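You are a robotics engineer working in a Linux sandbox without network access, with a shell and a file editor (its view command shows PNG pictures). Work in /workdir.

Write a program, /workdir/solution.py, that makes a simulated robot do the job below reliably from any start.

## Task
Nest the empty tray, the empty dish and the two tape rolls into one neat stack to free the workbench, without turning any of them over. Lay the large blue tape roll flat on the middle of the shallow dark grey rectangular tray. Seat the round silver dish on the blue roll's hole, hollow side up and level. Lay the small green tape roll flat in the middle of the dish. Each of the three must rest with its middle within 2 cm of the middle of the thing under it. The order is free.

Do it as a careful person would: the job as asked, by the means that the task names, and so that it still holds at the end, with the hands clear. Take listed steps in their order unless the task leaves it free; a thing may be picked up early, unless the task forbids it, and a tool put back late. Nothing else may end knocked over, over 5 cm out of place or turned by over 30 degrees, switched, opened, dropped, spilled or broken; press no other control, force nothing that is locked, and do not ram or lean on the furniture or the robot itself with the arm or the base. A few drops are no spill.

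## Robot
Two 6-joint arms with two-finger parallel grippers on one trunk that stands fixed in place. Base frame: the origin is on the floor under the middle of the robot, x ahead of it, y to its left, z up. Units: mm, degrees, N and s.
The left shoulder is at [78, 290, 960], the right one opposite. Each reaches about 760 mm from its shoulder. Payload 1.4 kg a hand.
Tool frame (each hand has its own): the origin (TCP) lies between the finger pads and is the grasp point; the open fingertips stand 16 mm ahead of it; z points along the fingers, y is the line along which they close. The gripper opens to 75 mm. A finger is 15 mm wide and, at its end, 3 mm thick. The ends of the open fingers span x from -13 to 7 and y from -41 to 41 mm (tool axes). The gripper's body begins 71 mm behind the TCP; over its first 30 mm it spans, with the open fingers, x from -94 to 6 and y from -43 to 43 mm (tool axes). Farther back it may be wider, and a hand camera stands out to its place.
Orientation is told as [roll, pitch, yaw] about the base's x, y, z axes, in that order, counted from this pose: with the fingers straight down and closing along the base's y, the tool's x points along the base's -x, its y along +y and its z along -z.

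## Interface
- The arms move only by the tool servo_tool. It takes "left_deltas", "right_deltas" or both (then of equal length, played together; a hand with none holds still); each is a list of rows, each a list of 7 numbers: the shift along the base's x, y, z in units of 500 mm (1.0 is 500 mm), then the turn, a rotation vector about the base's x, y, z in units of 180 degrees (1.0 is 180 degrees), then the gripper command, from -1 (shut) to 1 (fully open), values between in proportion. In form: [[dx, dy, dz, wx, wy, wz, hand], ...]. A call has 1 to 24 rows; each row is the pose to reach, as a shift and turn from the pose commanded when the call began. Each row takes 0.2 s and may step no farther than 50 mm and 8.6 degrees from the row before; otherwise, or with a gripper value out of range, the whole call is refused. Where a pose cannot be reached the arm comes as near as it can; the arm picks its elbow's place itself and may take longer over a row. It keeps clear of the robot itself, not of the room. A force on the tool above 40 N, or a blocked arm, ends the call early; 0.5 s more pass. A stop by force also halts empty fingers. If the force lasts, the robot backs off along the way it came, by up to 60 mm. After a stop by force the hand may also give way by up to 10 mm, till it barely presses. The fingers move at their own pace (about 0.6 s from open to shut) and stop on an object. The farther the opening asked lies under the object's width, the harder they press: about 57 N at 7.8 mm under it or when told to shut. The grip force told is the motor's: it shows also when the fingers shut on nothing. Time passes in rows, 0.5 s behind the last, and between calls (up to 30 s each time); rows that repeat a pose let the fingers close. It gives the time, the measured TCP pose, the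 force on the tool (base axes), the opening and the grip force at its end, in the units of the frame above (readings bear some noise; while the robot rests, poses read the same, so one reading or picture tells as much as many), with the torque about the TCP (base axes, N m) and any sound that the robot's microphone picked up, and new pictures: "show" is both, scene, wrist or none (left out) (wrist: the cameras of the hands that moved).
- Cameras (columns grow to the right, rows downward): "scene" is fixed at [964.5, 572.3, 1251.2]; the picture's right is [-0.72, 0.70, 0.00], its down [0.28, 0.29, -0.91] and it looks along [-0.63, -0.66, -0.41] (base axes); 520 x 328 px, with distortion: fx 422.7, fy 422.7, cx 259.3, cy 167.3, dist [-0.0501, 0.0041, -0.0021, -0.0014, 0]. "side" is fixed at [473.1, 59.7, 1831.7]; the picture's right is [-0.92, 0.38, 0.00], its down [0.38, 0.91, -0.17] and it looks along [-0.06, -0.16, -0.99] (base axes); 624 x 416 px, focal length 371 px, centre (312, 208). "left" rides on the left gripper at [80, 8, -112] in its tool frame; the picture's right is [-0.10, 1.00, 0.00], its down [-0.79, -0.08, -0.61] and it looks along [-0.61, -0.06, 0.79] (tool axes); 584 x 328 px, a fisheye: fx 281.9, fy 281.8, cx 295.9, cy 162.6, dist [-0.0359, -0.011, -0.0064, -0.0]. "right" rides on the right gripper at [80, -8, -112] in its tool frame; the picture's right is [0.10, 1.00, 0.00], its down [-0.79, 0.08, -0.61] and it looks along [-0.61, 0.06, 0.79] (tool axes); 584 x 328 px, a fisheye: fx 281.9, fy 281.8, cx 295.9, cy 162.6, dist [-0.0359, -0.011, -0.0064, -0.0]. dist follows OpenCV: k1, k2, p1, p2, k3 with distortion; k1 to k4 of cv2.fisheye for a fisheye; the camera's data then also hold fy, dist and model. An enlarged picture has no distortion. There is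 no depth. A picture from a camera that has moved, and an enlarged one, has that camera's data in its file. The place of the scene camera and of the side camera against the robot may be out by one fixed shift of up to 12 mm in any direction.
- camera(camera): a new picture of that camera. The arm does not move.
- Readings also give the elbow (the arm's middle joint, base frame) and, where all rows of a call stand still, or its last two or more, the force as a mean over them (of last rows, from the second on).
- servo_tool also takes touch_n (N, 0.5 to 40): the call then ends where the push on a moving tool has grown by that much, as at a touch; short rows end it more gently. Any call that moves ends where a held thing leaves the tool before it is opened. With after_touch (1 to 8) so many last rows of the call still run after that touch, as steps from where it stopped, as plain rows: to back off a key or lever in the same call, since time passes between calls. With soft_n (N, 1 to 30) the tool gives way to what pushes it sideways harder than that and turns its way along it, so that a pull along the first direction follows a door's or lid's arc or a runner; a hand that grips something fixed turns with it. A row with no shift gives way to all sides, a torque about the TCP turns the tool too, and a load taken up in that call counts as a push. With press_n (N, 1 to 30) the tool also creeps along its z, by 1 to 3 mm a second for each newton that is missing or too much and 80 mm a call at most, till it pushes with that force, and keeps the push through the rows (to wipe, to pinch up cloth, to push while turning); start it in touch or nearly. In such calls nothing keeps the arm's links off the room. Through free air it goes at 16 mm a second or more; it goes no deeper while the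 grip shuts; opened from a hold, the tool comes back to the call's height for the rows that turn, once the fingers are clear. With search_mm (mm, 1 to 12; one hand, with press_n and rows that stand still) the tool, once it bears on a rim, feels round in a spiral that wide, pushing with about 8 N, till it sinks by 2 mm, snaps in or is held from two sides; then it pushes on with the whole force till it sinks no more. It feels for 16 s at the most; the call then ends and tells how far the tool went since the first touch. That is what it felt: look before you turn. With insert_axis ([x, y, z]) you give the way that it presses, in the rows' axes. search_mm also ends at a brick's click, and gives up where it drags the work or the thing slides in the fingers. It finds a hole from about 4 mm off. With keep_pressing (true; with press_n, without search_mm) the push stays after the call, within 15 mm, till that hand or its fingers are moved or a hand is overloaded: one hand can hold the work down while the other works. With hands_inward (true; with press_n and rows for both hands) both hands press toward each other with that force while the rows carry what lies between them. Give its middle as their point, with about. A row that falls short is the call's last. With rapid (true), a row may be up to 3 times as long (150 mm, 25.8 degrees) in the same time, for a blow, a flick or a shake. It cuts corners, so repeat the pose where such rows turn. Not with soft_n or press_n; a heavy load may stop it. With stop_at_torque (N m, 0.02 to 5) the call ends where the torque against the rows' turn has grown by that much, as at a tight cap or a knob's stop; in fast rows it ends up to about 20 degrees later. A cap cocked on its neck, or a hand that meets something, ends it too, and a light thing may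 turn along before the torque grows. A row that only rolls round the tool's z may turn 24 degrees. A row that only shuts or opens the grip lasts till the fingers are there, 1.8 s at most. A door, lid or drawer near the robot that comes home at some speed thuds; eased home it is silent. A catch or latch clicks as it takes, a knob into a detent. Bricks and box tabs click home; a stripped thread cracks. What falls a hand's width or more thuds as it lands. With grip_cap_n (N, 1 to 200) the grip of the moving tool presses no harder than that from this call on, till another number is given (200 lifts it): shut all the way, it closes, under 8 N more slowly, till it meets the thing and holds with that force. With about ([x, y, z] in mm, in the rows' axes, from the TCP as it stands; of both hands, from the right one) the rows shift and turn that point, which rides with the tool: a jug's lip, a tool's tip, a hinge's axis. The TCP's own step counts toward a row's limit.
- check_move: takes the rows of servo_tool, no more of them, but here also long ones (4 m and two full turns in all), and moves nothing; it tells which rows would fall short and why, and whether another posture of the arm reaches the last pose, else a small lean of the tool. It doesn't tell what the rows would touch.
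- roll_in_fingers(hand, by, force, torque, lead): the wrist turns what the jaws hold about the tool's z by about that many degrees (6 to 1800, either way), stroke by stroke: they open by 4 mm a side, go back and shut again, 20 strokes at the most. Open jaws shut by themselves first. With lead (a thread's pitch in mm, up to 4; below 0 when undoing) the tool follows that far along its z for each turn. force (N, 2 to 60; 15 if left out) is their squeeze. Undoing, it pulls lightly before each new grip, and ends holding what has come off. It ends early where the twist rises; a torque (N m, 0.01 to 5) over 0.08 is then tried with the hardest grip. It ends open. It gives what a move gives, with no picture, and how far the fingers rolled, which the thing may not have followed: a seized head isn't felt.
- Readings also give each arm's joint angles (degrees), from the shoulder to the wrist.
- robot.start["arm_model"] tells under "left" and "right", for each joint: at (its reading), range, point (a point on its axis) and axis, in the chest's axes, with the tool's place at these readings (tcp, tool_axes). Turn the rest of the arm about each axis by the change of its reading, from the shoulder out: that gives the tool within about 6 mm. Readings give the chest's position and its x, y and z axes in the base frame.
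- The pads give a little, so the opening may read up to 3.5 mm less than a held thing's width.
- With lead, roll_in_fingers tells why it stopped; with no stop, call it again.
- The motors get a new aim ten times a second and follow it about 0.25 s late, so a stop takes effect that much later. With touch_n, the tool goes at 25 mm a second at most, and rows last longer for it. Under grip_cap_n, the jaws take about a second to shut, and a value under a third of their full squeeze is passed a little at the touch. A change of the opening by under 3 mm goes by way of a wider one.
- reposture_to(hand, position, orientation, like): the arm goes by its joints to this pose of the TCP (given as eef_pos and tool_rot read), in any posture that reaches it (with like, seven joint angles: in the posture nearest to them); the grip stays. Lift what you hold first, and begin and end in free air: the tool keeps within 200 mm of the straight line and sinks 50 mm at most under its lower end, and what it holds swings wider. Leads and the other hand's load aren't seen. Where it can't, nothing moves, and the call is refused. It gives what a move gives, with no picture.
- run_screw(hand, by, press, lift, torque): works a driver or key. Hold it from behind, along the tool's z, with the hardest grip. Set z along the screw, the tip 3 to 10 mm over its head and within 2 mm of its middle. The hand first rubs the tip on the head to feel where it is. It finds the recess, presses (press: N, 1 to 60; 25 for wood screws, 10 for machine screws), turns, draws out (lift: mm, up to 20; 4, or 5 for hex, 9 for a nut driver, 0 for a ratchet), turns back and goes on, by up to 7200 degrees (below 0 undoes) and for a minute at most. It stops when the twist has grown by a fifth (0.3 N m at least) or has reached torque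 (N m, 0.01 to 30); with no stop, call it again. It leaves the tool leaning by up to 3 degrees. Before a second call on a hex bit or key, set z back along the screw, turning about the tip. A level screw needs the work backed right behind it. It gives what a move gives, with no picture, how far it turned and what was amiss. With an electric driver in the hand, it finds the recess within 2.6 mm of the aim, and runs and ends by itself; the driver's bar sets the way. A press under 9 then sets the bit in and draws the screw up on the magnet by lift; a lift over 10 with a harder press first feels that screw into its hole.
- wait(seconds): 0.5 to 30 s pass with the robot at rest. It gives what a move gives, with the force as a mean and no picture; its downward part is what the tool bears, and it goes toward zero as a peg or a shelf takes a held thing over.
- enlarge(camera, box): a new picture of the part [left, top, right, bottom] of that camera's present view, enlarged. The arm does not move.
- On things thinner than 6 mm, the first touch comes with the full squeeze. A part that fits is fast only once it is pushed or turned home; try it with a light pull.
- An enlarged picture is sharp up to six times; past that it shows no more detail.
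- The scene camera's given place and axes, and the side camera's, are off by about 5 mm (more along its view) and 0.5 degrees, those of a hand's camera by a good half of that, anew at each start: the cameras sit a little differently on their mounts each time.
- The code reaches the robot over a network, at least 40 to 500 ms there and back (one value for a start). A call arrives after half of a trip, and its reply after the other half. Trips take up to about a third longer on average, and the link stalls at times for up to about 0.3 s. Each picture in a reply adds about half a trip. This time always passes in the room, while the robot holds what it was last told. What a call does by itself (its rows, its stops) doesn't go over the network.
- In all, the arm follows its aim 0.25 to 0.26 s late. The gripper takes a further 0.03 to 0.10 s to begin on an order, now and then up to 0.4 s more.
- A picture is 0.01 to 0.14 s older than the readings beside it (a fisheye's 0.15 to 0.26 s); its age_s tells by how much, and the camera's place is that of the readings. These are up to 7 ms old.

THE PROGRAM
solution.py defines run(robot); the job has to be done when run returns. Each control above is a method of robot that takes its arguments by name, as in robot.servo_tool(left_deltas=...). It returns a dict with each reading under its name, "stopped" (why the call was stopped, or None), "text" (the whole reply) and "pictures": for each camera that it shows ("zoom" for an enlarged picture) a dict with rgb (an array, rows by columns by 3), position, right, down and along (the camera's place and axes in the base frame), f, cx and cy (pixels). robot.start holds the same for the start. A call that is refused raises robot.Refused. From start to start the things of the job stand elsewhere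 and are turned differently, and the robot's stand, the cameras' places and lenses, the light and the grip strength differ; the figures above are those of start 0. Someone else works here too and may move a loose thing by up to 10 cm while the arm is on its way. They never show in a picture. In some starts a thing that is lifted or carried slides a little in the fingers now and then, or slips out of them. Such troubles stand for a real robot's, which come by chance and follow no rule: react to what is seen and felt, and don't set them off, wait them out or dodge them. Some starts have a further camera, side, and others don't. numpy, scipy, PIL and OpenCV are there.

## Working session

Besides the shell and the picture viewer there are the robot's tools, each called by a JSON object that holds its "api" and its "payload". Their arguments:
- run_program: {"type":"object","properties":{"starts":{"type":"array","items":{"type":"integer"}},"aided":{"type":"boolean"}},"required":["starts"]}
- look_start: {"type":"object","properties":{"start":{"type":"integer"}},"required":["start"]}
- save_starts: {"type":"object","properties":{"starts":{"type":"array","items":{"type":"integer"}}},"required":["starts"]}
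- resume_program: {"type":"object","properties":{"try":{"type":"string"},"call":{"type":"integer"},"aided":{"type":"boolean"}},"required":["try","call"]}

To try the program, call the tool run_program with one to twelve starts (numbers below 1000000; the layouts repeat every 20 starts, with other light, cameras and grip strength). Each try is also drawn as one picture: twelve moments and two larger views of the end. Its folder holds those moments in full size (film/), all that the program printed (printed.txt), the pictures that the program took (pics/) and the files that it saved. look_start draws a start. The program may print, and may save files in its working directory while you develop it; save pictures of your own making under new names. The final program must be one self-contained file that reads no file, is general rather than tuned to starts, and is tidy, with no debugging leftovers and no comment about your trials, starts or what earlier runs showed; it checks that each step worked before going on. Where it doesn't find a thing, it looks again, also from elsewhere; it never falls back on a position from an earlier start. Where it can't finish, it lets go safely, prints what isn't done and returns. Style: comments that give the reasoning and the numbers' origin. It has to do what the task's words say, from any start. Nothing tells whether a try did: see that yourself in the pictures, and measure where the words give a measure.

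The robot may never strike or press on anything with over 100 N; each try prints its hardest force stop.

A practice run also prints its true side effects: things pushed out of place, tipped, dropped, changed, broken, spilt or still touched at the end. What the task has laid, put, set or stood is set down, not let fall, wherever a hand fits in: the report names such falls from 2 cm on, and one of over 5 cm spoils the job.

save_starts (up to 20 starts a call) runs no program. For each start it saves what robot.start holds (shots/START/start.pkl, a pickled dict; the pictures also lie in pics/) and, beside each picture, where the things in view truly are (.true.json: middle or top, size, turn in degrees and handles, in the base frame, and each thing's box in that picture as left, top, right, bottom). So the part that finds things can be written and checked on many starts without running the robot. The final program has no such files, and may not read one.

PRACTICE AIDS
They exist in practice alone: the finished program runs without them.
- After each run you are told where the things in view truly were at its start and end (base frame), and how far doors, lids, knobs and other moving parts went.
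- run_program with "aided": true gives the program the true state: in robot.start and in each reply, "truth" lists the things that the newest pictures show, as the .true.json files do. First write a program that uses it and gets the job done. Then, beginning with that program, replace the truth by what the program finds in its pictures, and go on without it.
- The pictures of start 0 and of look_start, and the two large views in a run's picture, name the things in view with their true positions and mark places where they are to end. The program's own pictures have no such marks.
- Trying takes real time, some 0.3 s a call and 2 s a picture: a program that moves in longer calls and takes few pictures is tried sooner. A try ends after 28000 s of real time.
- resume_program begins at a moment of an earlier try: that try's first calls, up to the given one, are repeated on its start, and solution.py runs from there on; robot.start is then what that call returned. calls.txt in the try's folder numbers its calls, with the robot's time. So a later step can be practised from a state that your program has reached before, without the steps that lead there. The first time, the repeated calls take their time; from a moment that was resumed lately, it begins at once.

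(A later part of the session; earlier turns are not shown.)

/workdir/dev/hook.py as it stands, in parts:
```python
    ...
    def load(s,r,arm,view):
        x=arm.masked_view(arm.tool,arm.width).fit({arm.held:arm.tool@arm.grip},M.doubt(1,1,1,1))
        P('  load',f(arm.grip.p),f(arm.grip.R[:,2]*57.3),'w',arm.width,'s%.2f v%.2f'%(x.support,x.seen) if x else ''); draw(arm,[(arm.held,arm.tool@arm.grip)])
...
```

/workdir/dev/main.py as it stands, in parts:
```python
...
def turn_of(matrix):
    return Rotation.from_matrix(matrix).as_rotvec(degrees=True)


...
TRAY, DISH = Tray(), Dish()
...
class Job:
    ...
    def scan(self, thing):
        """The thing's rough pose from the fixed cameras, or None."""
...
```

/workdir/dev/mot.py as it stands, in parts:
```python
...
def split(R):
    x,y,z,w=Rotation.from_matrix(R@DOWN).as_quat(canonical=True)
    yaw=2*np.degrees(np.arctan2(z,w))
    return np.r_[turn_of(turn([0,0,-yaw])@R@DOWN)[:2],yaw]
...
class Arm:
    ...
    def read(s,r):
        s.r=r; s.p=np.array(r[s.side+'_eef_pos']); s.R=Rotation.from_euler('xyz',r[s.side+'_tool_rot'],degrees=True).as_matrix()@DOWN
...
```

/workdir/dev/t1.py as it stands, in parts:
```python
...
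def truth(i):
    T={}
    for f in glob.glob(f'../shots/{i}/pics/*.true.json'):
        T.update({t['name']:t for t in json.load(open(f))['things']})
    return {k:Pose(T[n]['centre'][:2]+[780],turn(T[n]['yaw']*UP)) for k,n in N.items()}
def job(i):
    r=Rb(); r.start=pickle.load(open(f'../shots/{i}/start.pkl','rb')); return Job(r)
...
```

```bash
cd /workdir/dev; awk '$1>=72 && $1<=108' ../runs/012_start10/moves.txt | cut -c1-110 | awk 'NR<4 || $1>96'; python3 - <<'EOF'
import pickle,numpy as np
L=pickle.load(open('../runs/012_start10/log.pkl','rb'))
for i in (100,101,102,103,104): print(i,L[i][2]['right_joint angles'],len(L[i][1]['right_deltas']),L[i][2]['t'],L[i][2]['text'][:230].replace('\n',' '))
print(L[0][2]['arm_model']['right']['range'])
EOF
cat > h2.py <<'EOF'
import pickle,numpy as np
from scipy.optimize import minimize
from scipy.linalg import block_diag
np.set_printoptions(precision=2,suppress=True,linewidth=190)
D=pickle.load(open('h1_011.pkl','rb'))+pickle.load(open('h1_012.pkl','rb')); k=[0,1,3,4,5,6]
G={}
for name,side,call,held,q,J,e,S,p,R,tp in D:
    if held=='blue roll': continue
    A=np.eye(6); d=p-tp; A[:3,3:]=np.radians(np.cross(np.eye(3),d)).T
    g=G.setdefault((name,side),[])
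    if g and abs(g[-1][3]-q).max()<12: continue
    g.append((J[:,k],e,2*A@S@A.T+np.diag([1,1,1,.1,.1,.1]),q,{None:0,'dish':1.6,'green roll':.2}[held]))
print(len(G),sum(map(len,G.values())))
def nll(x,ret=False):
    sb,sn=np.exp(x[:6]),np.exp(x[6:12]); XX=np.eye(12)/25; Xy=0; yy=0; ld=0; out=[]
    for g in G.values():
        J=np.vstack([a[0] for a in g]); y=np.concatenate([a[1] for a in g]); X=np.hstack([J,np.vstack([a[0]*np.degrees(a[0][2])/1000 for a in g])])
        C=J*sb**2@J.T+block_diag(*[a[0]*sn**2@a[0].T+a[2] for a in g]); W=np.linalg.inv(C)
        XX=XX+X.T@W@X; Xy=Xy+X.T@W@y; yy+=y@W@y; ld+=np.linalg.slogdet(C)[1]; out.append((sb**2*J).T@W@y)
    b=np.linalg.solve(XX,Xy)
    return (b,np.sqrt(np.diag(np.linalg.inv(XX))),np.array(out)) if ret else yy-b@Xy+ld
r=minimize(nll,np.r_[np.zeros(6)+.7,np.zeros(6)-.7]); print('offset',np.exp(r.x[:6]),'noise',np.exp(r.x[6:])); b,s,o=nll(r.x,True); print(b,s,sep='\n'); print(abs(o).max(0))
EOF
OMP_NUM_THREADS=1 python3 h2.py
```

```text
72 r settle by [-7.7 -1.8 -11.1] miss [-3.3 -0.3 -0.8 -0.1 0.4 -0.1] st 1.49 
73 r settle by [3.3 0.3 0.8] miss [-1.0 -1.6 -2.4 -0.2 0.9 -0.2] st 1.52 
75 r settle by [10.7 1.9 7.2] miss [-9.6 -2.5 -13.5 -0.2 2.0 0.2] st 1.58 
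97 r settle by [2.4 0.5 -0.0] miss [-5.7 -1.5 -4.0 -0.1 0.9 -0.0] st 1.58 
98 r settle by [5.7 1.5 4.0] miss [-3.6 -0.6 -5.5 -0.1 0.3 0.1] st 1.58 
100 r pick by [0.0 0.0 24.0] miss [-9.2 -2.7 -3.9 -0.5 2.3 0.1] st 1.57 
102 r fly by [-199.9 191.9 -2.3] miss [34.5 15.5 74.9 7.1 -12.0 -2.4] st 0.16 
103 r settle by [-34.5 -15.5 -74.9] miss [43.7 26.0 110.5 10.9 -16.6 -2.1] st 0.15 
104 r settle by [-43.7 -26.0 -110.5] miss [30.4 14.7 64.0 6.3 -11.3 -2.7] st 0.15 
105 r settle by [-30.4 -14.7 -64.0] miss [13.5 0.2 23.3 1.6 -5.6 -2.6] st 0.14 
106 r settle by [-13.5 -0.2 -23.3] miss [-0.7 -5.7 -1.1 -1.3 -0.1 -0.9] st 0.24 
107 r ease by [0.0 0.0 -5.0] miss [-9.3 -2.8 -12.5 -0.7 2.8 1.1] st 0.21 
108 r ease by [9.3 2.8 -5.0] miss [1.2 1.6 4.2 0.0 0.1 0.5] st 0.19 
100 [14.1, 80.7, 0.0, 21.4, 38.8, 105.2, 11.4] 3 120.3 t: 120.3 left_eef_pos: [234.9, 428.0, 965.3] left_tool_rot: [-2.9, -2.1, 23.3] left_wrist_force: [-0.2, -0.1, -0.8] left_ft_torque: [0.05, -0.01, 0.0] left_width: 75.0 left_grip_force: 0.1 left_joint angles: [-36.1, -3.9, 0.0, 111
101 [14.1, 79.7, 0.0, 21.4, 37.8, 105.2, 11.4] 1 121.1 t: 121.1 left_eef_pos: [234.9, 428.0, 965.3] left_tool_rot: [-2.9, -2.1, 23.3] left_wrist_force: [0.4, -0.1, -0.2] left_mean force: [0.03, 0.53, 0.11] left_ft_torque: [0.03, -0.01, 0.0] left_width: 75.0 left_grip_force: 0.0 left_j
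102 [42.4, 44.4, 0.0, 78.2, 12.1, 126.3, 37.2] 14 125.1 t: 125.1 left_eef_pos: [234.9, 428.0, 965.3] left_tool_rot: [-2.9, -2.1, 23.3] left_wrist_force: [-0.5, 1.1, -0.7] left_ft_torque: [0.05, 0.02, 0.02] left_width: 75.0 left_grip_force: 0.0 left_joint angles: [-36.1, -3.9, 0.0, 111.
103 [42.6, 41.8, 0.0, 77.9, 9.0, 126.4, 37.2] 3 126.3 t: 126.3 left_eef_pos: [234.9, 428.0, 965.3] left_tool_rot: [-2.9, -2.1, 23.3] left_wrist_force: [0.7, -0.9, 0.2] left_ft_torque: [0.03, -0.01, 0.01] left_width: 75.0 left_grip_force: 0.1 left_joint angles: [-36.1, -3.9, 0.0, 111.
104 [42.7, 45.0, 0.0, 79.0, 12.0, 126.7, 37.6] 5 127.9 t: 127.9 left_eef_pos: [234.9, 428.0, 965.3] left_tool_rot: [-2.9, -2.1, 23.3] left_wrist_force: [0.7, -0.1, -0.1] left_ft_torque: [0.02, 0.02, 0.04] left_width: 75.0 left_grip_force: 0.1 left_joint angles: [-36.1, -3.9, 0.0, 111.
[[-148.0, 173.0], [-88.0, 118.0], [0.0, 0.0], [2.0, 175.0], [-88.0, 88.0], [2.0, 178.0], [-118.0, 118.0]]
27 157
offset [0.87 3.07 5.16 4.44 1.35 3.24] noise [0.35 0.   0.36 0.18 0.17 0.32]
[ 0.07 -1.42  1.56 -0.23  0.34 -0.21  0.   -2.3   2.73 -1.83  5.49  5.55]
[0.17 0.62 1.01 0.85 0.26 0.62 5.   0.4  1.01 0.94 1.08 3.75]
[ 2.79 11.88 21.62 14.79  3.13  8.38]
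```

```bash
cd /workdir/dev; cat > h2.py <<'EOF'
import pickle,numpy as np,sys
from scipy.optimize import minimize
from scipy.linalg import block_diag
np.set_printoptions(precision=2,suppress=True,linewidth=190)
D=pickle.load(open('h1_011.pkl','rb'))+pickle.load(open('h1_012.pkl','rb')); k=[0,1,3,4,5,6]
G={}
for name,side,call,held,q,J,e,S,p,R,tp in D:
    if held=='blue roll' or (name[-6:],call)==('start9',90): continue
    A=np.eye(6); d=p-tp; A[:3,3:]=np.radians(np.cross(np.eye(3),d)).T
    g=G.setdefault((name,side),[])
    if g and abs(g[-1][3]-q).max()<12: continue
    g.append((J[:,k],e,A@S@A.T,q,{None:0,'dish':1.6,'green roll':.2}[held],block_diag(R,R)))
def nll(x,mode,ret=False):
    sb,sn=x[:6],x[6:12]; st=x[12:18]*(mode&1>0); c=np.r_[0,x[18:21],0,0]*(mode&2>0); c2=np.r_[x[21],0,0,0,x[22:24]]*(mode&4>0)
    P=np.diag(sb**2)+np.outer(c,c)+np.outer(c2,c2)
    XX=np.eye(6)/25; Xy=0; yy=0; ld=0; out=[]
    for g in G.values():
        J=np.vstack([a[0] for a in g]); B=np.vstack([a[5] for a in g]); y=np.concatenate([a[1] for a in g]); X=np.vstack([a[0]*np.degrees(a[0][2])/1000 for a in g])*(mode&8>0)
        C=J@P@J.T+B*st**2@B.T+block_diag(*[a[0]*sn**2@a[0].T+x[24]**2*a[2]+np.diag([.3,.3,.3,.01,.01,.01]) for a in g]); W=np.linalg.inv(C)
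        XX=XX+X.T@W@X; Xy=Xy+X.T@W@y; yy+=y@W@y; ld+=np.linalg.slogdet(C)[1]; out.append(P@J.T@W@y)
    b=np.linalg.solve(XX,Xy)
    return (b,np.array(out)) if ret else yy-b@Xy+ld
for mode in map(int,sys.argv[1:]):
    r=minimize(nll,np.r_[np.ones(6),np.ones(6)*.3,np.ones(6),2,-3,3,.3,1,1,1.5],args=(mode,),method='L-BFGS-B',options=dict(maxiter=80)); x=r.x
    print(mode,round(r.fun),'offset',x[:6],'noise',x[6:12],'tool',x[12:18]*(mode&1),'c',x[18:],'grav',nll(x,mode,True)[0])
print(nll(x,mode,True)[1][::3]); print(np.std([a[1] for g in G.values() for a in g],0),abs(np.array([a[1] for g in G.values() for a in g])).max(0))
EOF
export OMP_NUM_THREADS=1; (python3 h2.py 0 1 2 3 >x1.txt & python3 h2.py 7 15 6 > x2.txt; wait); head -4 x1.txt; cat x2.txt
```

```text
0 2319 offset [0.81 2.62 4.27 3.85 1.28 3.17] noise [ 0.27  0.12  0.29  0.21  0.4  -0.28] tool [0. 0. 0. 0. 0. 0.] c [ 2.   -3.    3.    0.3   1.    1.    3.26] grav [0. 0. 0. 0. 0. 0.]
1 1923 offset [0.83 1.05 1.7  3.38 1.34 2.78] noise [0.29 0.32 0.07 0.   0.27 0.18] tool [6.97 0.11 5.43 0.   0.56 1.65] c [ 2.   -3.    3.    0.3   1.    1.    2.01] grav [0. 0. 0. 0. 0. 0.]
2 2120 offset [ 0.82 -0.    0.41  0.91  1.3   3.17] noise [ 0.28 -0.1   0.31  0.24  0.39 -0.28] tool [0. 0. 0. 0. 0. 0.] c [ 2.71 -4.41  3.89  0.3   1.    1.    3.17] grav [0. 0. 0. 0. 0. 0.]
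3 1800 offset [0.84 0.1  0.28 1.34 1.36 2.84] noise [ 0.29  0.3  -0.11  0.    0.27  0.23] tool [ 6.17  0.03  2.62 -0.    0.43  1.48] c [ 1.77 -2.67  3.38  0.3   1.    1.    1.97] grav [0. 0. 0. 0. 0. 0.]
7 1776 offset [ 0.53 -0.12 -0.27  1.35 -0.03  2.77] noise [ 0.3   0.3  -0.11  0.    0.26 -0.23] tool [6.18 0.04 2.68 0.   0.45 1.54] c [ 1.78 -2.7   3.4   0.67  1.38  0.21  1.96] grav [0. 0. 0. 0. 0. 0.]
15 1728 offset [ 0.55 -0.2   0.    0.28  0.01  2.65] noise [ 0.31  0.33 -0.05  0.    0.13  0.23] tool [ 6.57  0.03  2.4  -0.    0.37  1.71] c [ 1.43 -2.07  3.44  0.65  1.41  0.18  2.06] grav [ 0.    0.55 -1.88  0.77  5.41  7.56]
6 2102 offset [ 0.59 -0.    0.41  0.9   0.    3.15] noise [ 0.29 -0.11  0.31  0.24  0.38  0.29] tool [0. 0. 0. 0. 0. 0.] c [ 2.73 -4.45  3.91  0.59  1.33  0.38  3.13] grav [0. 0. 0. 0. 0. 0.]
[[ 0.2  -0.79  1.62 -1.76 -0.38 -3.44]
 [-0.13  0.85 -1.12  1.36  0.33 -2.52]
 [ 0.28  0.9  -1.31  1.67  0.84 -4.  ]
 [-0.24 -3.86  5.81 -4.66 -2.13  1.88]
 [ 0.75 -1.73  2.79 -2.75  0.69 -1.67]
 [-0.12 -0.49  0.77 -0.41 -0.38 -0.34]
 [ 0.92 -0.91  1.36 -1.56  1.67 -1.69]
 [-0.91  2.57 -3.47  4.97  0.44  1.47]
 [-0.84  0.87 -1.07  1.95 -1.19  1.75]]
[3.27 5.75 4.73 1.92 2.7  2.95] [16.69 20.04 21.19  5.22  7.18  8.63]
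```

```bash
cd /workdir/dev; cat > h3.py <<'EOF'
import sys; sys.argv=sys.argv[:1]
exec(open('h2.py').read().split('def nll')[0])
def build(x):
    P=np.diag(x[:9]**2); f=np.zeros((3,9)); f[0,[1,2,3,6,8]]=x[9:14]; f[1,[1,2,3,6,8]]=x[14:19]; f[2,[0,4,5,7]]=x[19:23]; return P+f.T@f
H=lambda a:np.c_[a[0],a[5][:,:3]]
Rn=lambda a:a[0]*0.25**2@a[0].T+4*a[2]+np.diag([.3,.3,.3,.01,.01,.01])
pre=[(np.vstack([H(a) for a in g]),np.concatenate([a[1] for a in g]),block_diag(*map(Rn,g))) for g in G.values()]
def nll(P):
    t=0
    for J,y,R in pre: C=J@P@J.T+R; t+=y@np.linalg.solve(C,y)+np.linalg.slogdet(C)[1]
    return t
r=minimize(lambda x:nll(build(x)),np.r_[np.ones(9),2,-3,3,1,1,0,0,2,6,1,.5,1,1,1],method='L-BFGS-B',options=dict(maxiter=100)); print(r.fun,r.x)
def test(P0,rows):
    E=[];Z=[]
    for g in G.values():
        x=np.zeros(9); P=P0; last=np.zeros(6)
        for i,a in enumerate(g):
            pred=last if P0 is None else H(a)@x; last=a[1]
            if i and a[2][2,2]<2: E.append(a[1]-pred)
            if P0 is not None:
                h=H(a)[rows]; C=h@P@h.T+Rn(a)[np.ix_(rows,rows)]; K=P@h.T@np.linalg.inv(C); d=(a[1]-pred)[rows]; Z.append(np.sqrt(d@np.linalg.solve(C,d))); x=x+K@d; P=P-K@h@P
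    print(P0 is not None and round(nll(P0)),rows,np.std(E,0),abs(np.array(E)).max(0),Z and np.percentile(Z,[50,95,100]))
test(None,0)
for P in (np.diag(np.square([.8,1.2,1.8,3.4,1.4,3,7,1,5])),np.diag(np.square([.8,2.6,4.3,3.9,1.3,3.2,0,0,0])),build(r.x)):
    for rows in ([2,3,4],[2,3,4,5],[0,1,2,3,4,5]): test(P,rows)
for key in (('012_start10','right'),('008_start6','right'),('011_start4','right')):
    for a in G[key]: print(key[0][-7:],a[3][k].round(),a[1].round(1))
EOF
OMP_NUM_THREADS=1 python3 h3.py
```

```text
1724.6827570299465 [ 0.   -0.   -0.37  0.   -0.92  3.17  1.93 -0.08 -0.71 -0.14 -0.37  2.34 -2.85  5.29 -2.29  3.53 -3.41  4.23  0.83  0.85  1.04 -0.43 -0.13]
False 0 [2.75 5.1  4.93 1.67 1.05 0.93] [13.24 19.15 23.31  6.31  5.06  3.37] []
2008 [2, 3, 4] [12.95  5.16  1.75  0.81  0.61  1.56] [43.24 13.28  6.83  3.24  3.81  7.56] [0.97 2.19 3.24]
2008 [2, 3, 4, 5] [12.8   5.58  1.63  0.64  0.45  0.7 ] [43.44 19.59  4.12  2.03  1.3   4.13] [1.12 2.45 6.12]
2008 [0, 1, 2, 3, 4, 5] [2.91 4.17 3.78 0.61 0.44 0.67] [16.4  14.12 24.9   1.69  1.18  3.75] [1.86 4.9  8.44]
2485 [2, 3, 4] [13.28  5.03  1.77  0.81  0.62  1.56] [44.76 12.68  7.11  3.42  3.86  7.69] [0.99 2.14 3.38]
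2485 [2, 3, 4, 5] [13.33  5.36  1.64  0.64  0.45  0.7 ] [44.95 18.11  4.12  1.99  1.31  4.1 ] [1.17 2.36 6.06]
2485 [0, 1, 2, 3, 4, 5] [4.98 4.6  2.8  0.62 0.57 0.69] [36.89 14.89  9.99  1.83  2.31  3.49] [ 2.13  6.04 12.65]
1725 [2, 3, 4] [4.48 4.98 2.46 0.79 0.62 1.57] [17.12 15.31  7.32  3.19  3.76  8.52] [1.15 2.42 4.04]
1725 [2, 3, 4, 5] [4.63 5.5  2.35 0.6  0.46 0.7 ] [17.36 16.3   7.07  1.82  1.5   4.26] [1.27 2.8  6.22]
1725 [0, 1, 2, 3, 4, 5] [2.92 3.67 2.7  0.6  0.43 0.65] [13.9  13.21 10.28  1.74  1.14  3.63] [1.79 4.43 6.87]
start10 [15. 60. 34. 82. 90. -3.] [-12.7   5.3  -2.1   2.1  -6.8  -1.3]
start10 [  8.  62.  58.  16. 100.   8.] [-16.7   4.2  21.2   1.6  -6.9  -3.2]
start10 [37. 58. 38. 79. 86. -4.] [-11.6  11.   -0.8   3.7  -4.9  -1.7]
_start6 [ -1.  34. 105.  -8.  89.  -1.] [  0.5  -1.7 -14.7   2.7   4.7  -1.1]
_start6 [39. 51. 47. 49. 92. -3.] [  1.8 -13.1 -13.6  -1.6   5.4  -1.5]
_start4 [21. 58. 36. 75. 90. -0.] [-5.9  3.3  2.3  3.4 -3.5 -2.1]
_start4 [ 19.  33. 111.  -9. 104.   9.] [-5.7  5.  12.   3.7 -3.5 -0.4]
_start4 [22. 59. 37. 76. 92. -1.] [-6.7  5.7  0.9  3.5 -3.3 -1.8]
_start4 [ 37.  26. 116.  -2. 116.  23.] [-6.7  6.5 10.5  4.9 -2.2 -0.5]
_start4 [23. 48. 72. 11. 96.  0.] [-7.4  3.4 13.   4.  -2.4 -0.2]
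_start4 [22. 58. 38. 76. 92. -4.] [-4.1  3.7  4.3  3.  -1.9 -1.9]
```

```bash
cd /workdir/dev; python3 - <<'EOF'
import pickle,numpy as np
np.set_printoptions(precision=1,suppress=True,linewidth=190)
L=pickle.load(open('../runs/012_start9/log.pkl','rb'))
for i in range(178,186):
    r=L[i][2]; k=L[i][1]; d=np.array(k.get('left_deltas',[[0]*7]))*[500,500,500,180,180,180,1]
    print(i,r['left_eef_pos'],r['left_tool_rot'],r['left_wrist_force'],len(d),d[0,:3],d[-1],(r['stopped'] or '')[:20])
L=pickle.load(open('../runs/012_start11/log.pkl','rb')); print(L[55][2]['text'][:330]); print(list(L[55][2]))
EOF
for r in ../runs/01[12]*; do awk '/ load /{gsub(/[][]/,""); if(n&&$1-c<22&&w==int($10/8)){d=sqrt(($3-x)^2+($4-y)^2+($5-z)^2); a=sqrt(($6-u)^2+($7-v)^2+($8-t)^2); if(d>3||a>3.5)print FILENAME,c,$1,"w",$10,"shift",$3-x,$4-y,$5-z,"turn",a} n=1;c=$1;x=$3;y=$4;z=$5;u=$6;v=$7;t=$8;w=int($10/8)}' $r/diag.txt; done | cut -c9-
```

```text
178 [527.1, 47.9, 921.4] [-15.7, -7.8, 19.2] [-10.8, 4.3, -4.8] 5 [  4.5 -12.7   3.4] [-44.3 -10.2  59.1  20.6  24.1  -1.4  -0.5] 
179 [528.3, 47.6, 911.0] [-15.1, -7.8, 19.1] [6.8, -3.4, -3.9] 2 [ 5.7 -2.4  9.5] [-4.4  2.1 17.6 -0.3 -0.6 -0.2 -0.5] 
180 [535.2, 43.5, 919.9] [-17.0, -9.5, 19.1] [-13.4, 6.0, -7.4] 2 [ 11.8  -6.6 -17.6] [ 2.4 -3.2 -9.4 -0.4  0.4 -0.2 -0.5] 
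181 [540.6, 43.6, 901.5] [-16.5, -9.1, 19.4] [8.5, -4.5, 0.9] 2 [10.4 -3.7 -0.8] [-3.7  3.2  6.8  0.3  0.2  0.1 -0.5] stopped in row 2 (le
182 [540.1, 44.6, 909.9] [-16.9, -9.5, 19.4] [-13.1, 4.0, -4.8] 4 [-2.8  3.3 15.5] [-10.   11.7  38.8  -0.3  -0.1  -0.1  -0.5] stopped in row 3 (le
183 [536.5, 45.5, 895.9] [-15.5, -8.0, 19.2] [10.5, -5.4, 1.2] 22 [0. 0. 0.] [-281.   404.6   89.     9.8   13.8   -2.2    1. ] stopped in row 1 (le
184 [537.2, 45.1, 896.7] [-15.7, -8.2, 19.2] [9.4, -4.0, 0.4] 1 [0 0 0] [0 0 0 0 0 0 0] 
185 [261.8, 446.8, 1008.7] [-5.0, -0.3, 16.1] [1.0, -1.4, -1.8] 22 [-6.3  3.3 19.5] [-277.3  403.8  103.2    9.    11.9   -2.2    1. ] 
t: 92.1
left_eef_pos: [530.2, 93.9, 871.8]
left_tool_rot: [-31.0, -15.2, 27.0]
left_wrist_force: [-1.9, -0.2, -0.3]
left_ft_torque: [-0.03, 0.0, 0.02]
left_width: 0.0
left_grip_force: 46.0
left_joint angles: [16.3, 36.9, 0.0, 87.2, 24.0, 77.3, 42.7]
left_elbow: [231.2, 250.2, 1171.0]
right_eef_pos: [248.9, -427.3, 979.6]
right_t
['stopped', 'text', 't', 'left_eef_pos', 'left_tool_rot', 'left_wrist_force', 'left_ft_torque', 'left_width', 'left_grip_force', 'left_joint angles', 'left_elbow', 'right_eef_pos', 'right_tool_rot', 'right_wrist_force', 'right_ft_torque', 'right_width', 'right_grip_force', 'right_joint angles', 'right_elbow', "left joints allow a turn about the tool's z of", 'chest position', 'chest axes', 'stopped in row 13 (left hand)', 'truth', 'pictures']
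012_start10/diag.txt 139 141 w 16.1 shift -1.4 -0.1 3 turn 7.55381
```

```bash
cd /workdir/dev; sed -e '/^r=minimize/d' -e '/^test(None/,$d' h3.py > h4.py; cat >> h4.py <<'EOF'
for d,c in (([.82,.3,.41,.91,1.3,3.2],[2.7,-4.4,3.9]),([.8,.5,.7,1.5,1.3,3.2],[2.7,-4.4,3.9]),([.8,.7,1,2,1.3,3.2],[2.5,-4,3.5]),([.8,1,1.5,3,1.3,3.2],[0,0,0]),([.8,1.5,2.5,3,1.3,3.2],[0,0,0])):
    c=np.r_[0,c,0,0,0,0,0]; P=np.diag(np.square(d+[0,0,0]))+np.outer(c,c); test(P,[2,3,4,5]); a=list(G.values())[0][0]; print('   ',np.sqrt(np.diag(H(a)@P@H(a).T)))
EOF
OMP_NUM_THREADS=1 python3 h4.py; python3 - <<'EOF'
from t1 import *
o=[]
for i in range(0,40,3):
    j=job(i); T=truth(i)
    for v in list(j.views):
        j.views=[v]; p=j.scan(TRAY); o.append(p and round((turn_of(p.R@T[TRAY].R.T)[2]+90)%180-90,1))
print([x and float(x) for x in o[::2]],[x and float(x) for x in o[1::2]])
EOF
```

```text
2292 [2, 3, 4, 5] [6.64 8.   2.21 0.64 0.47 0.71] [25.35 24.07  9.19  2.12  1.26  4.27] [1.25 2.87 6.16]
    [5.69 8.78 7.68 2.6  2.17 2.65]
2313 [2, 3, 4, 5] [8.26 7.03 1.91 0.64 0.46 0.7 ] [28.25 21.55  6.59  2.06  1.26  4.18] [1.22 2.56 6.14]
    [7.32 9.03 9.53 2.69 2.48 2.64]
2340 [2, 3, 4, 5] [9.62 6.43 1.76 0.63 0.46 0.7 ] [31.52 20.2   5.72  2.04  1.25  4.15] [1.2  2.58 6.08]
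    [ 9.05  9.53 11.63  2.77  2.72  2.64]
2727 [2, 3, 4, 5] [12.3   5.4   1.63  0.64  0.45  0.7 ] [42.15 19.66  4.07  2.02  1.27  4.11] [1.17 2.54 6.08]
    [12.46 10.72 14.45  2.89  3.08  2.64]
2556 [2, 3, 4, 5] [12.76  5.36  1.63  0.64  0.45  0.7 ] [43.4  19.17  4.09  2.02  1.27  4.11] [1.18 2.54 6.06]
    [15.49 11.95 21.69  3.11  3.67  2.64]
[-0.2, 0.4, 0.3, 0.4, 0.1, 0.3, -0.3, -0.6, np.float64(0.0), np.float64(-0.0), 0.7, -0.5, -0.2, 0.3] [0.3, -0.6, -0.4, 0.6, np.float64(-0.0), -0.3, np.float64(0.0), np.float64(0.0), -0.5, -0.5, 0.6, -3.2, -0.3, np.float64(0.0)]
```

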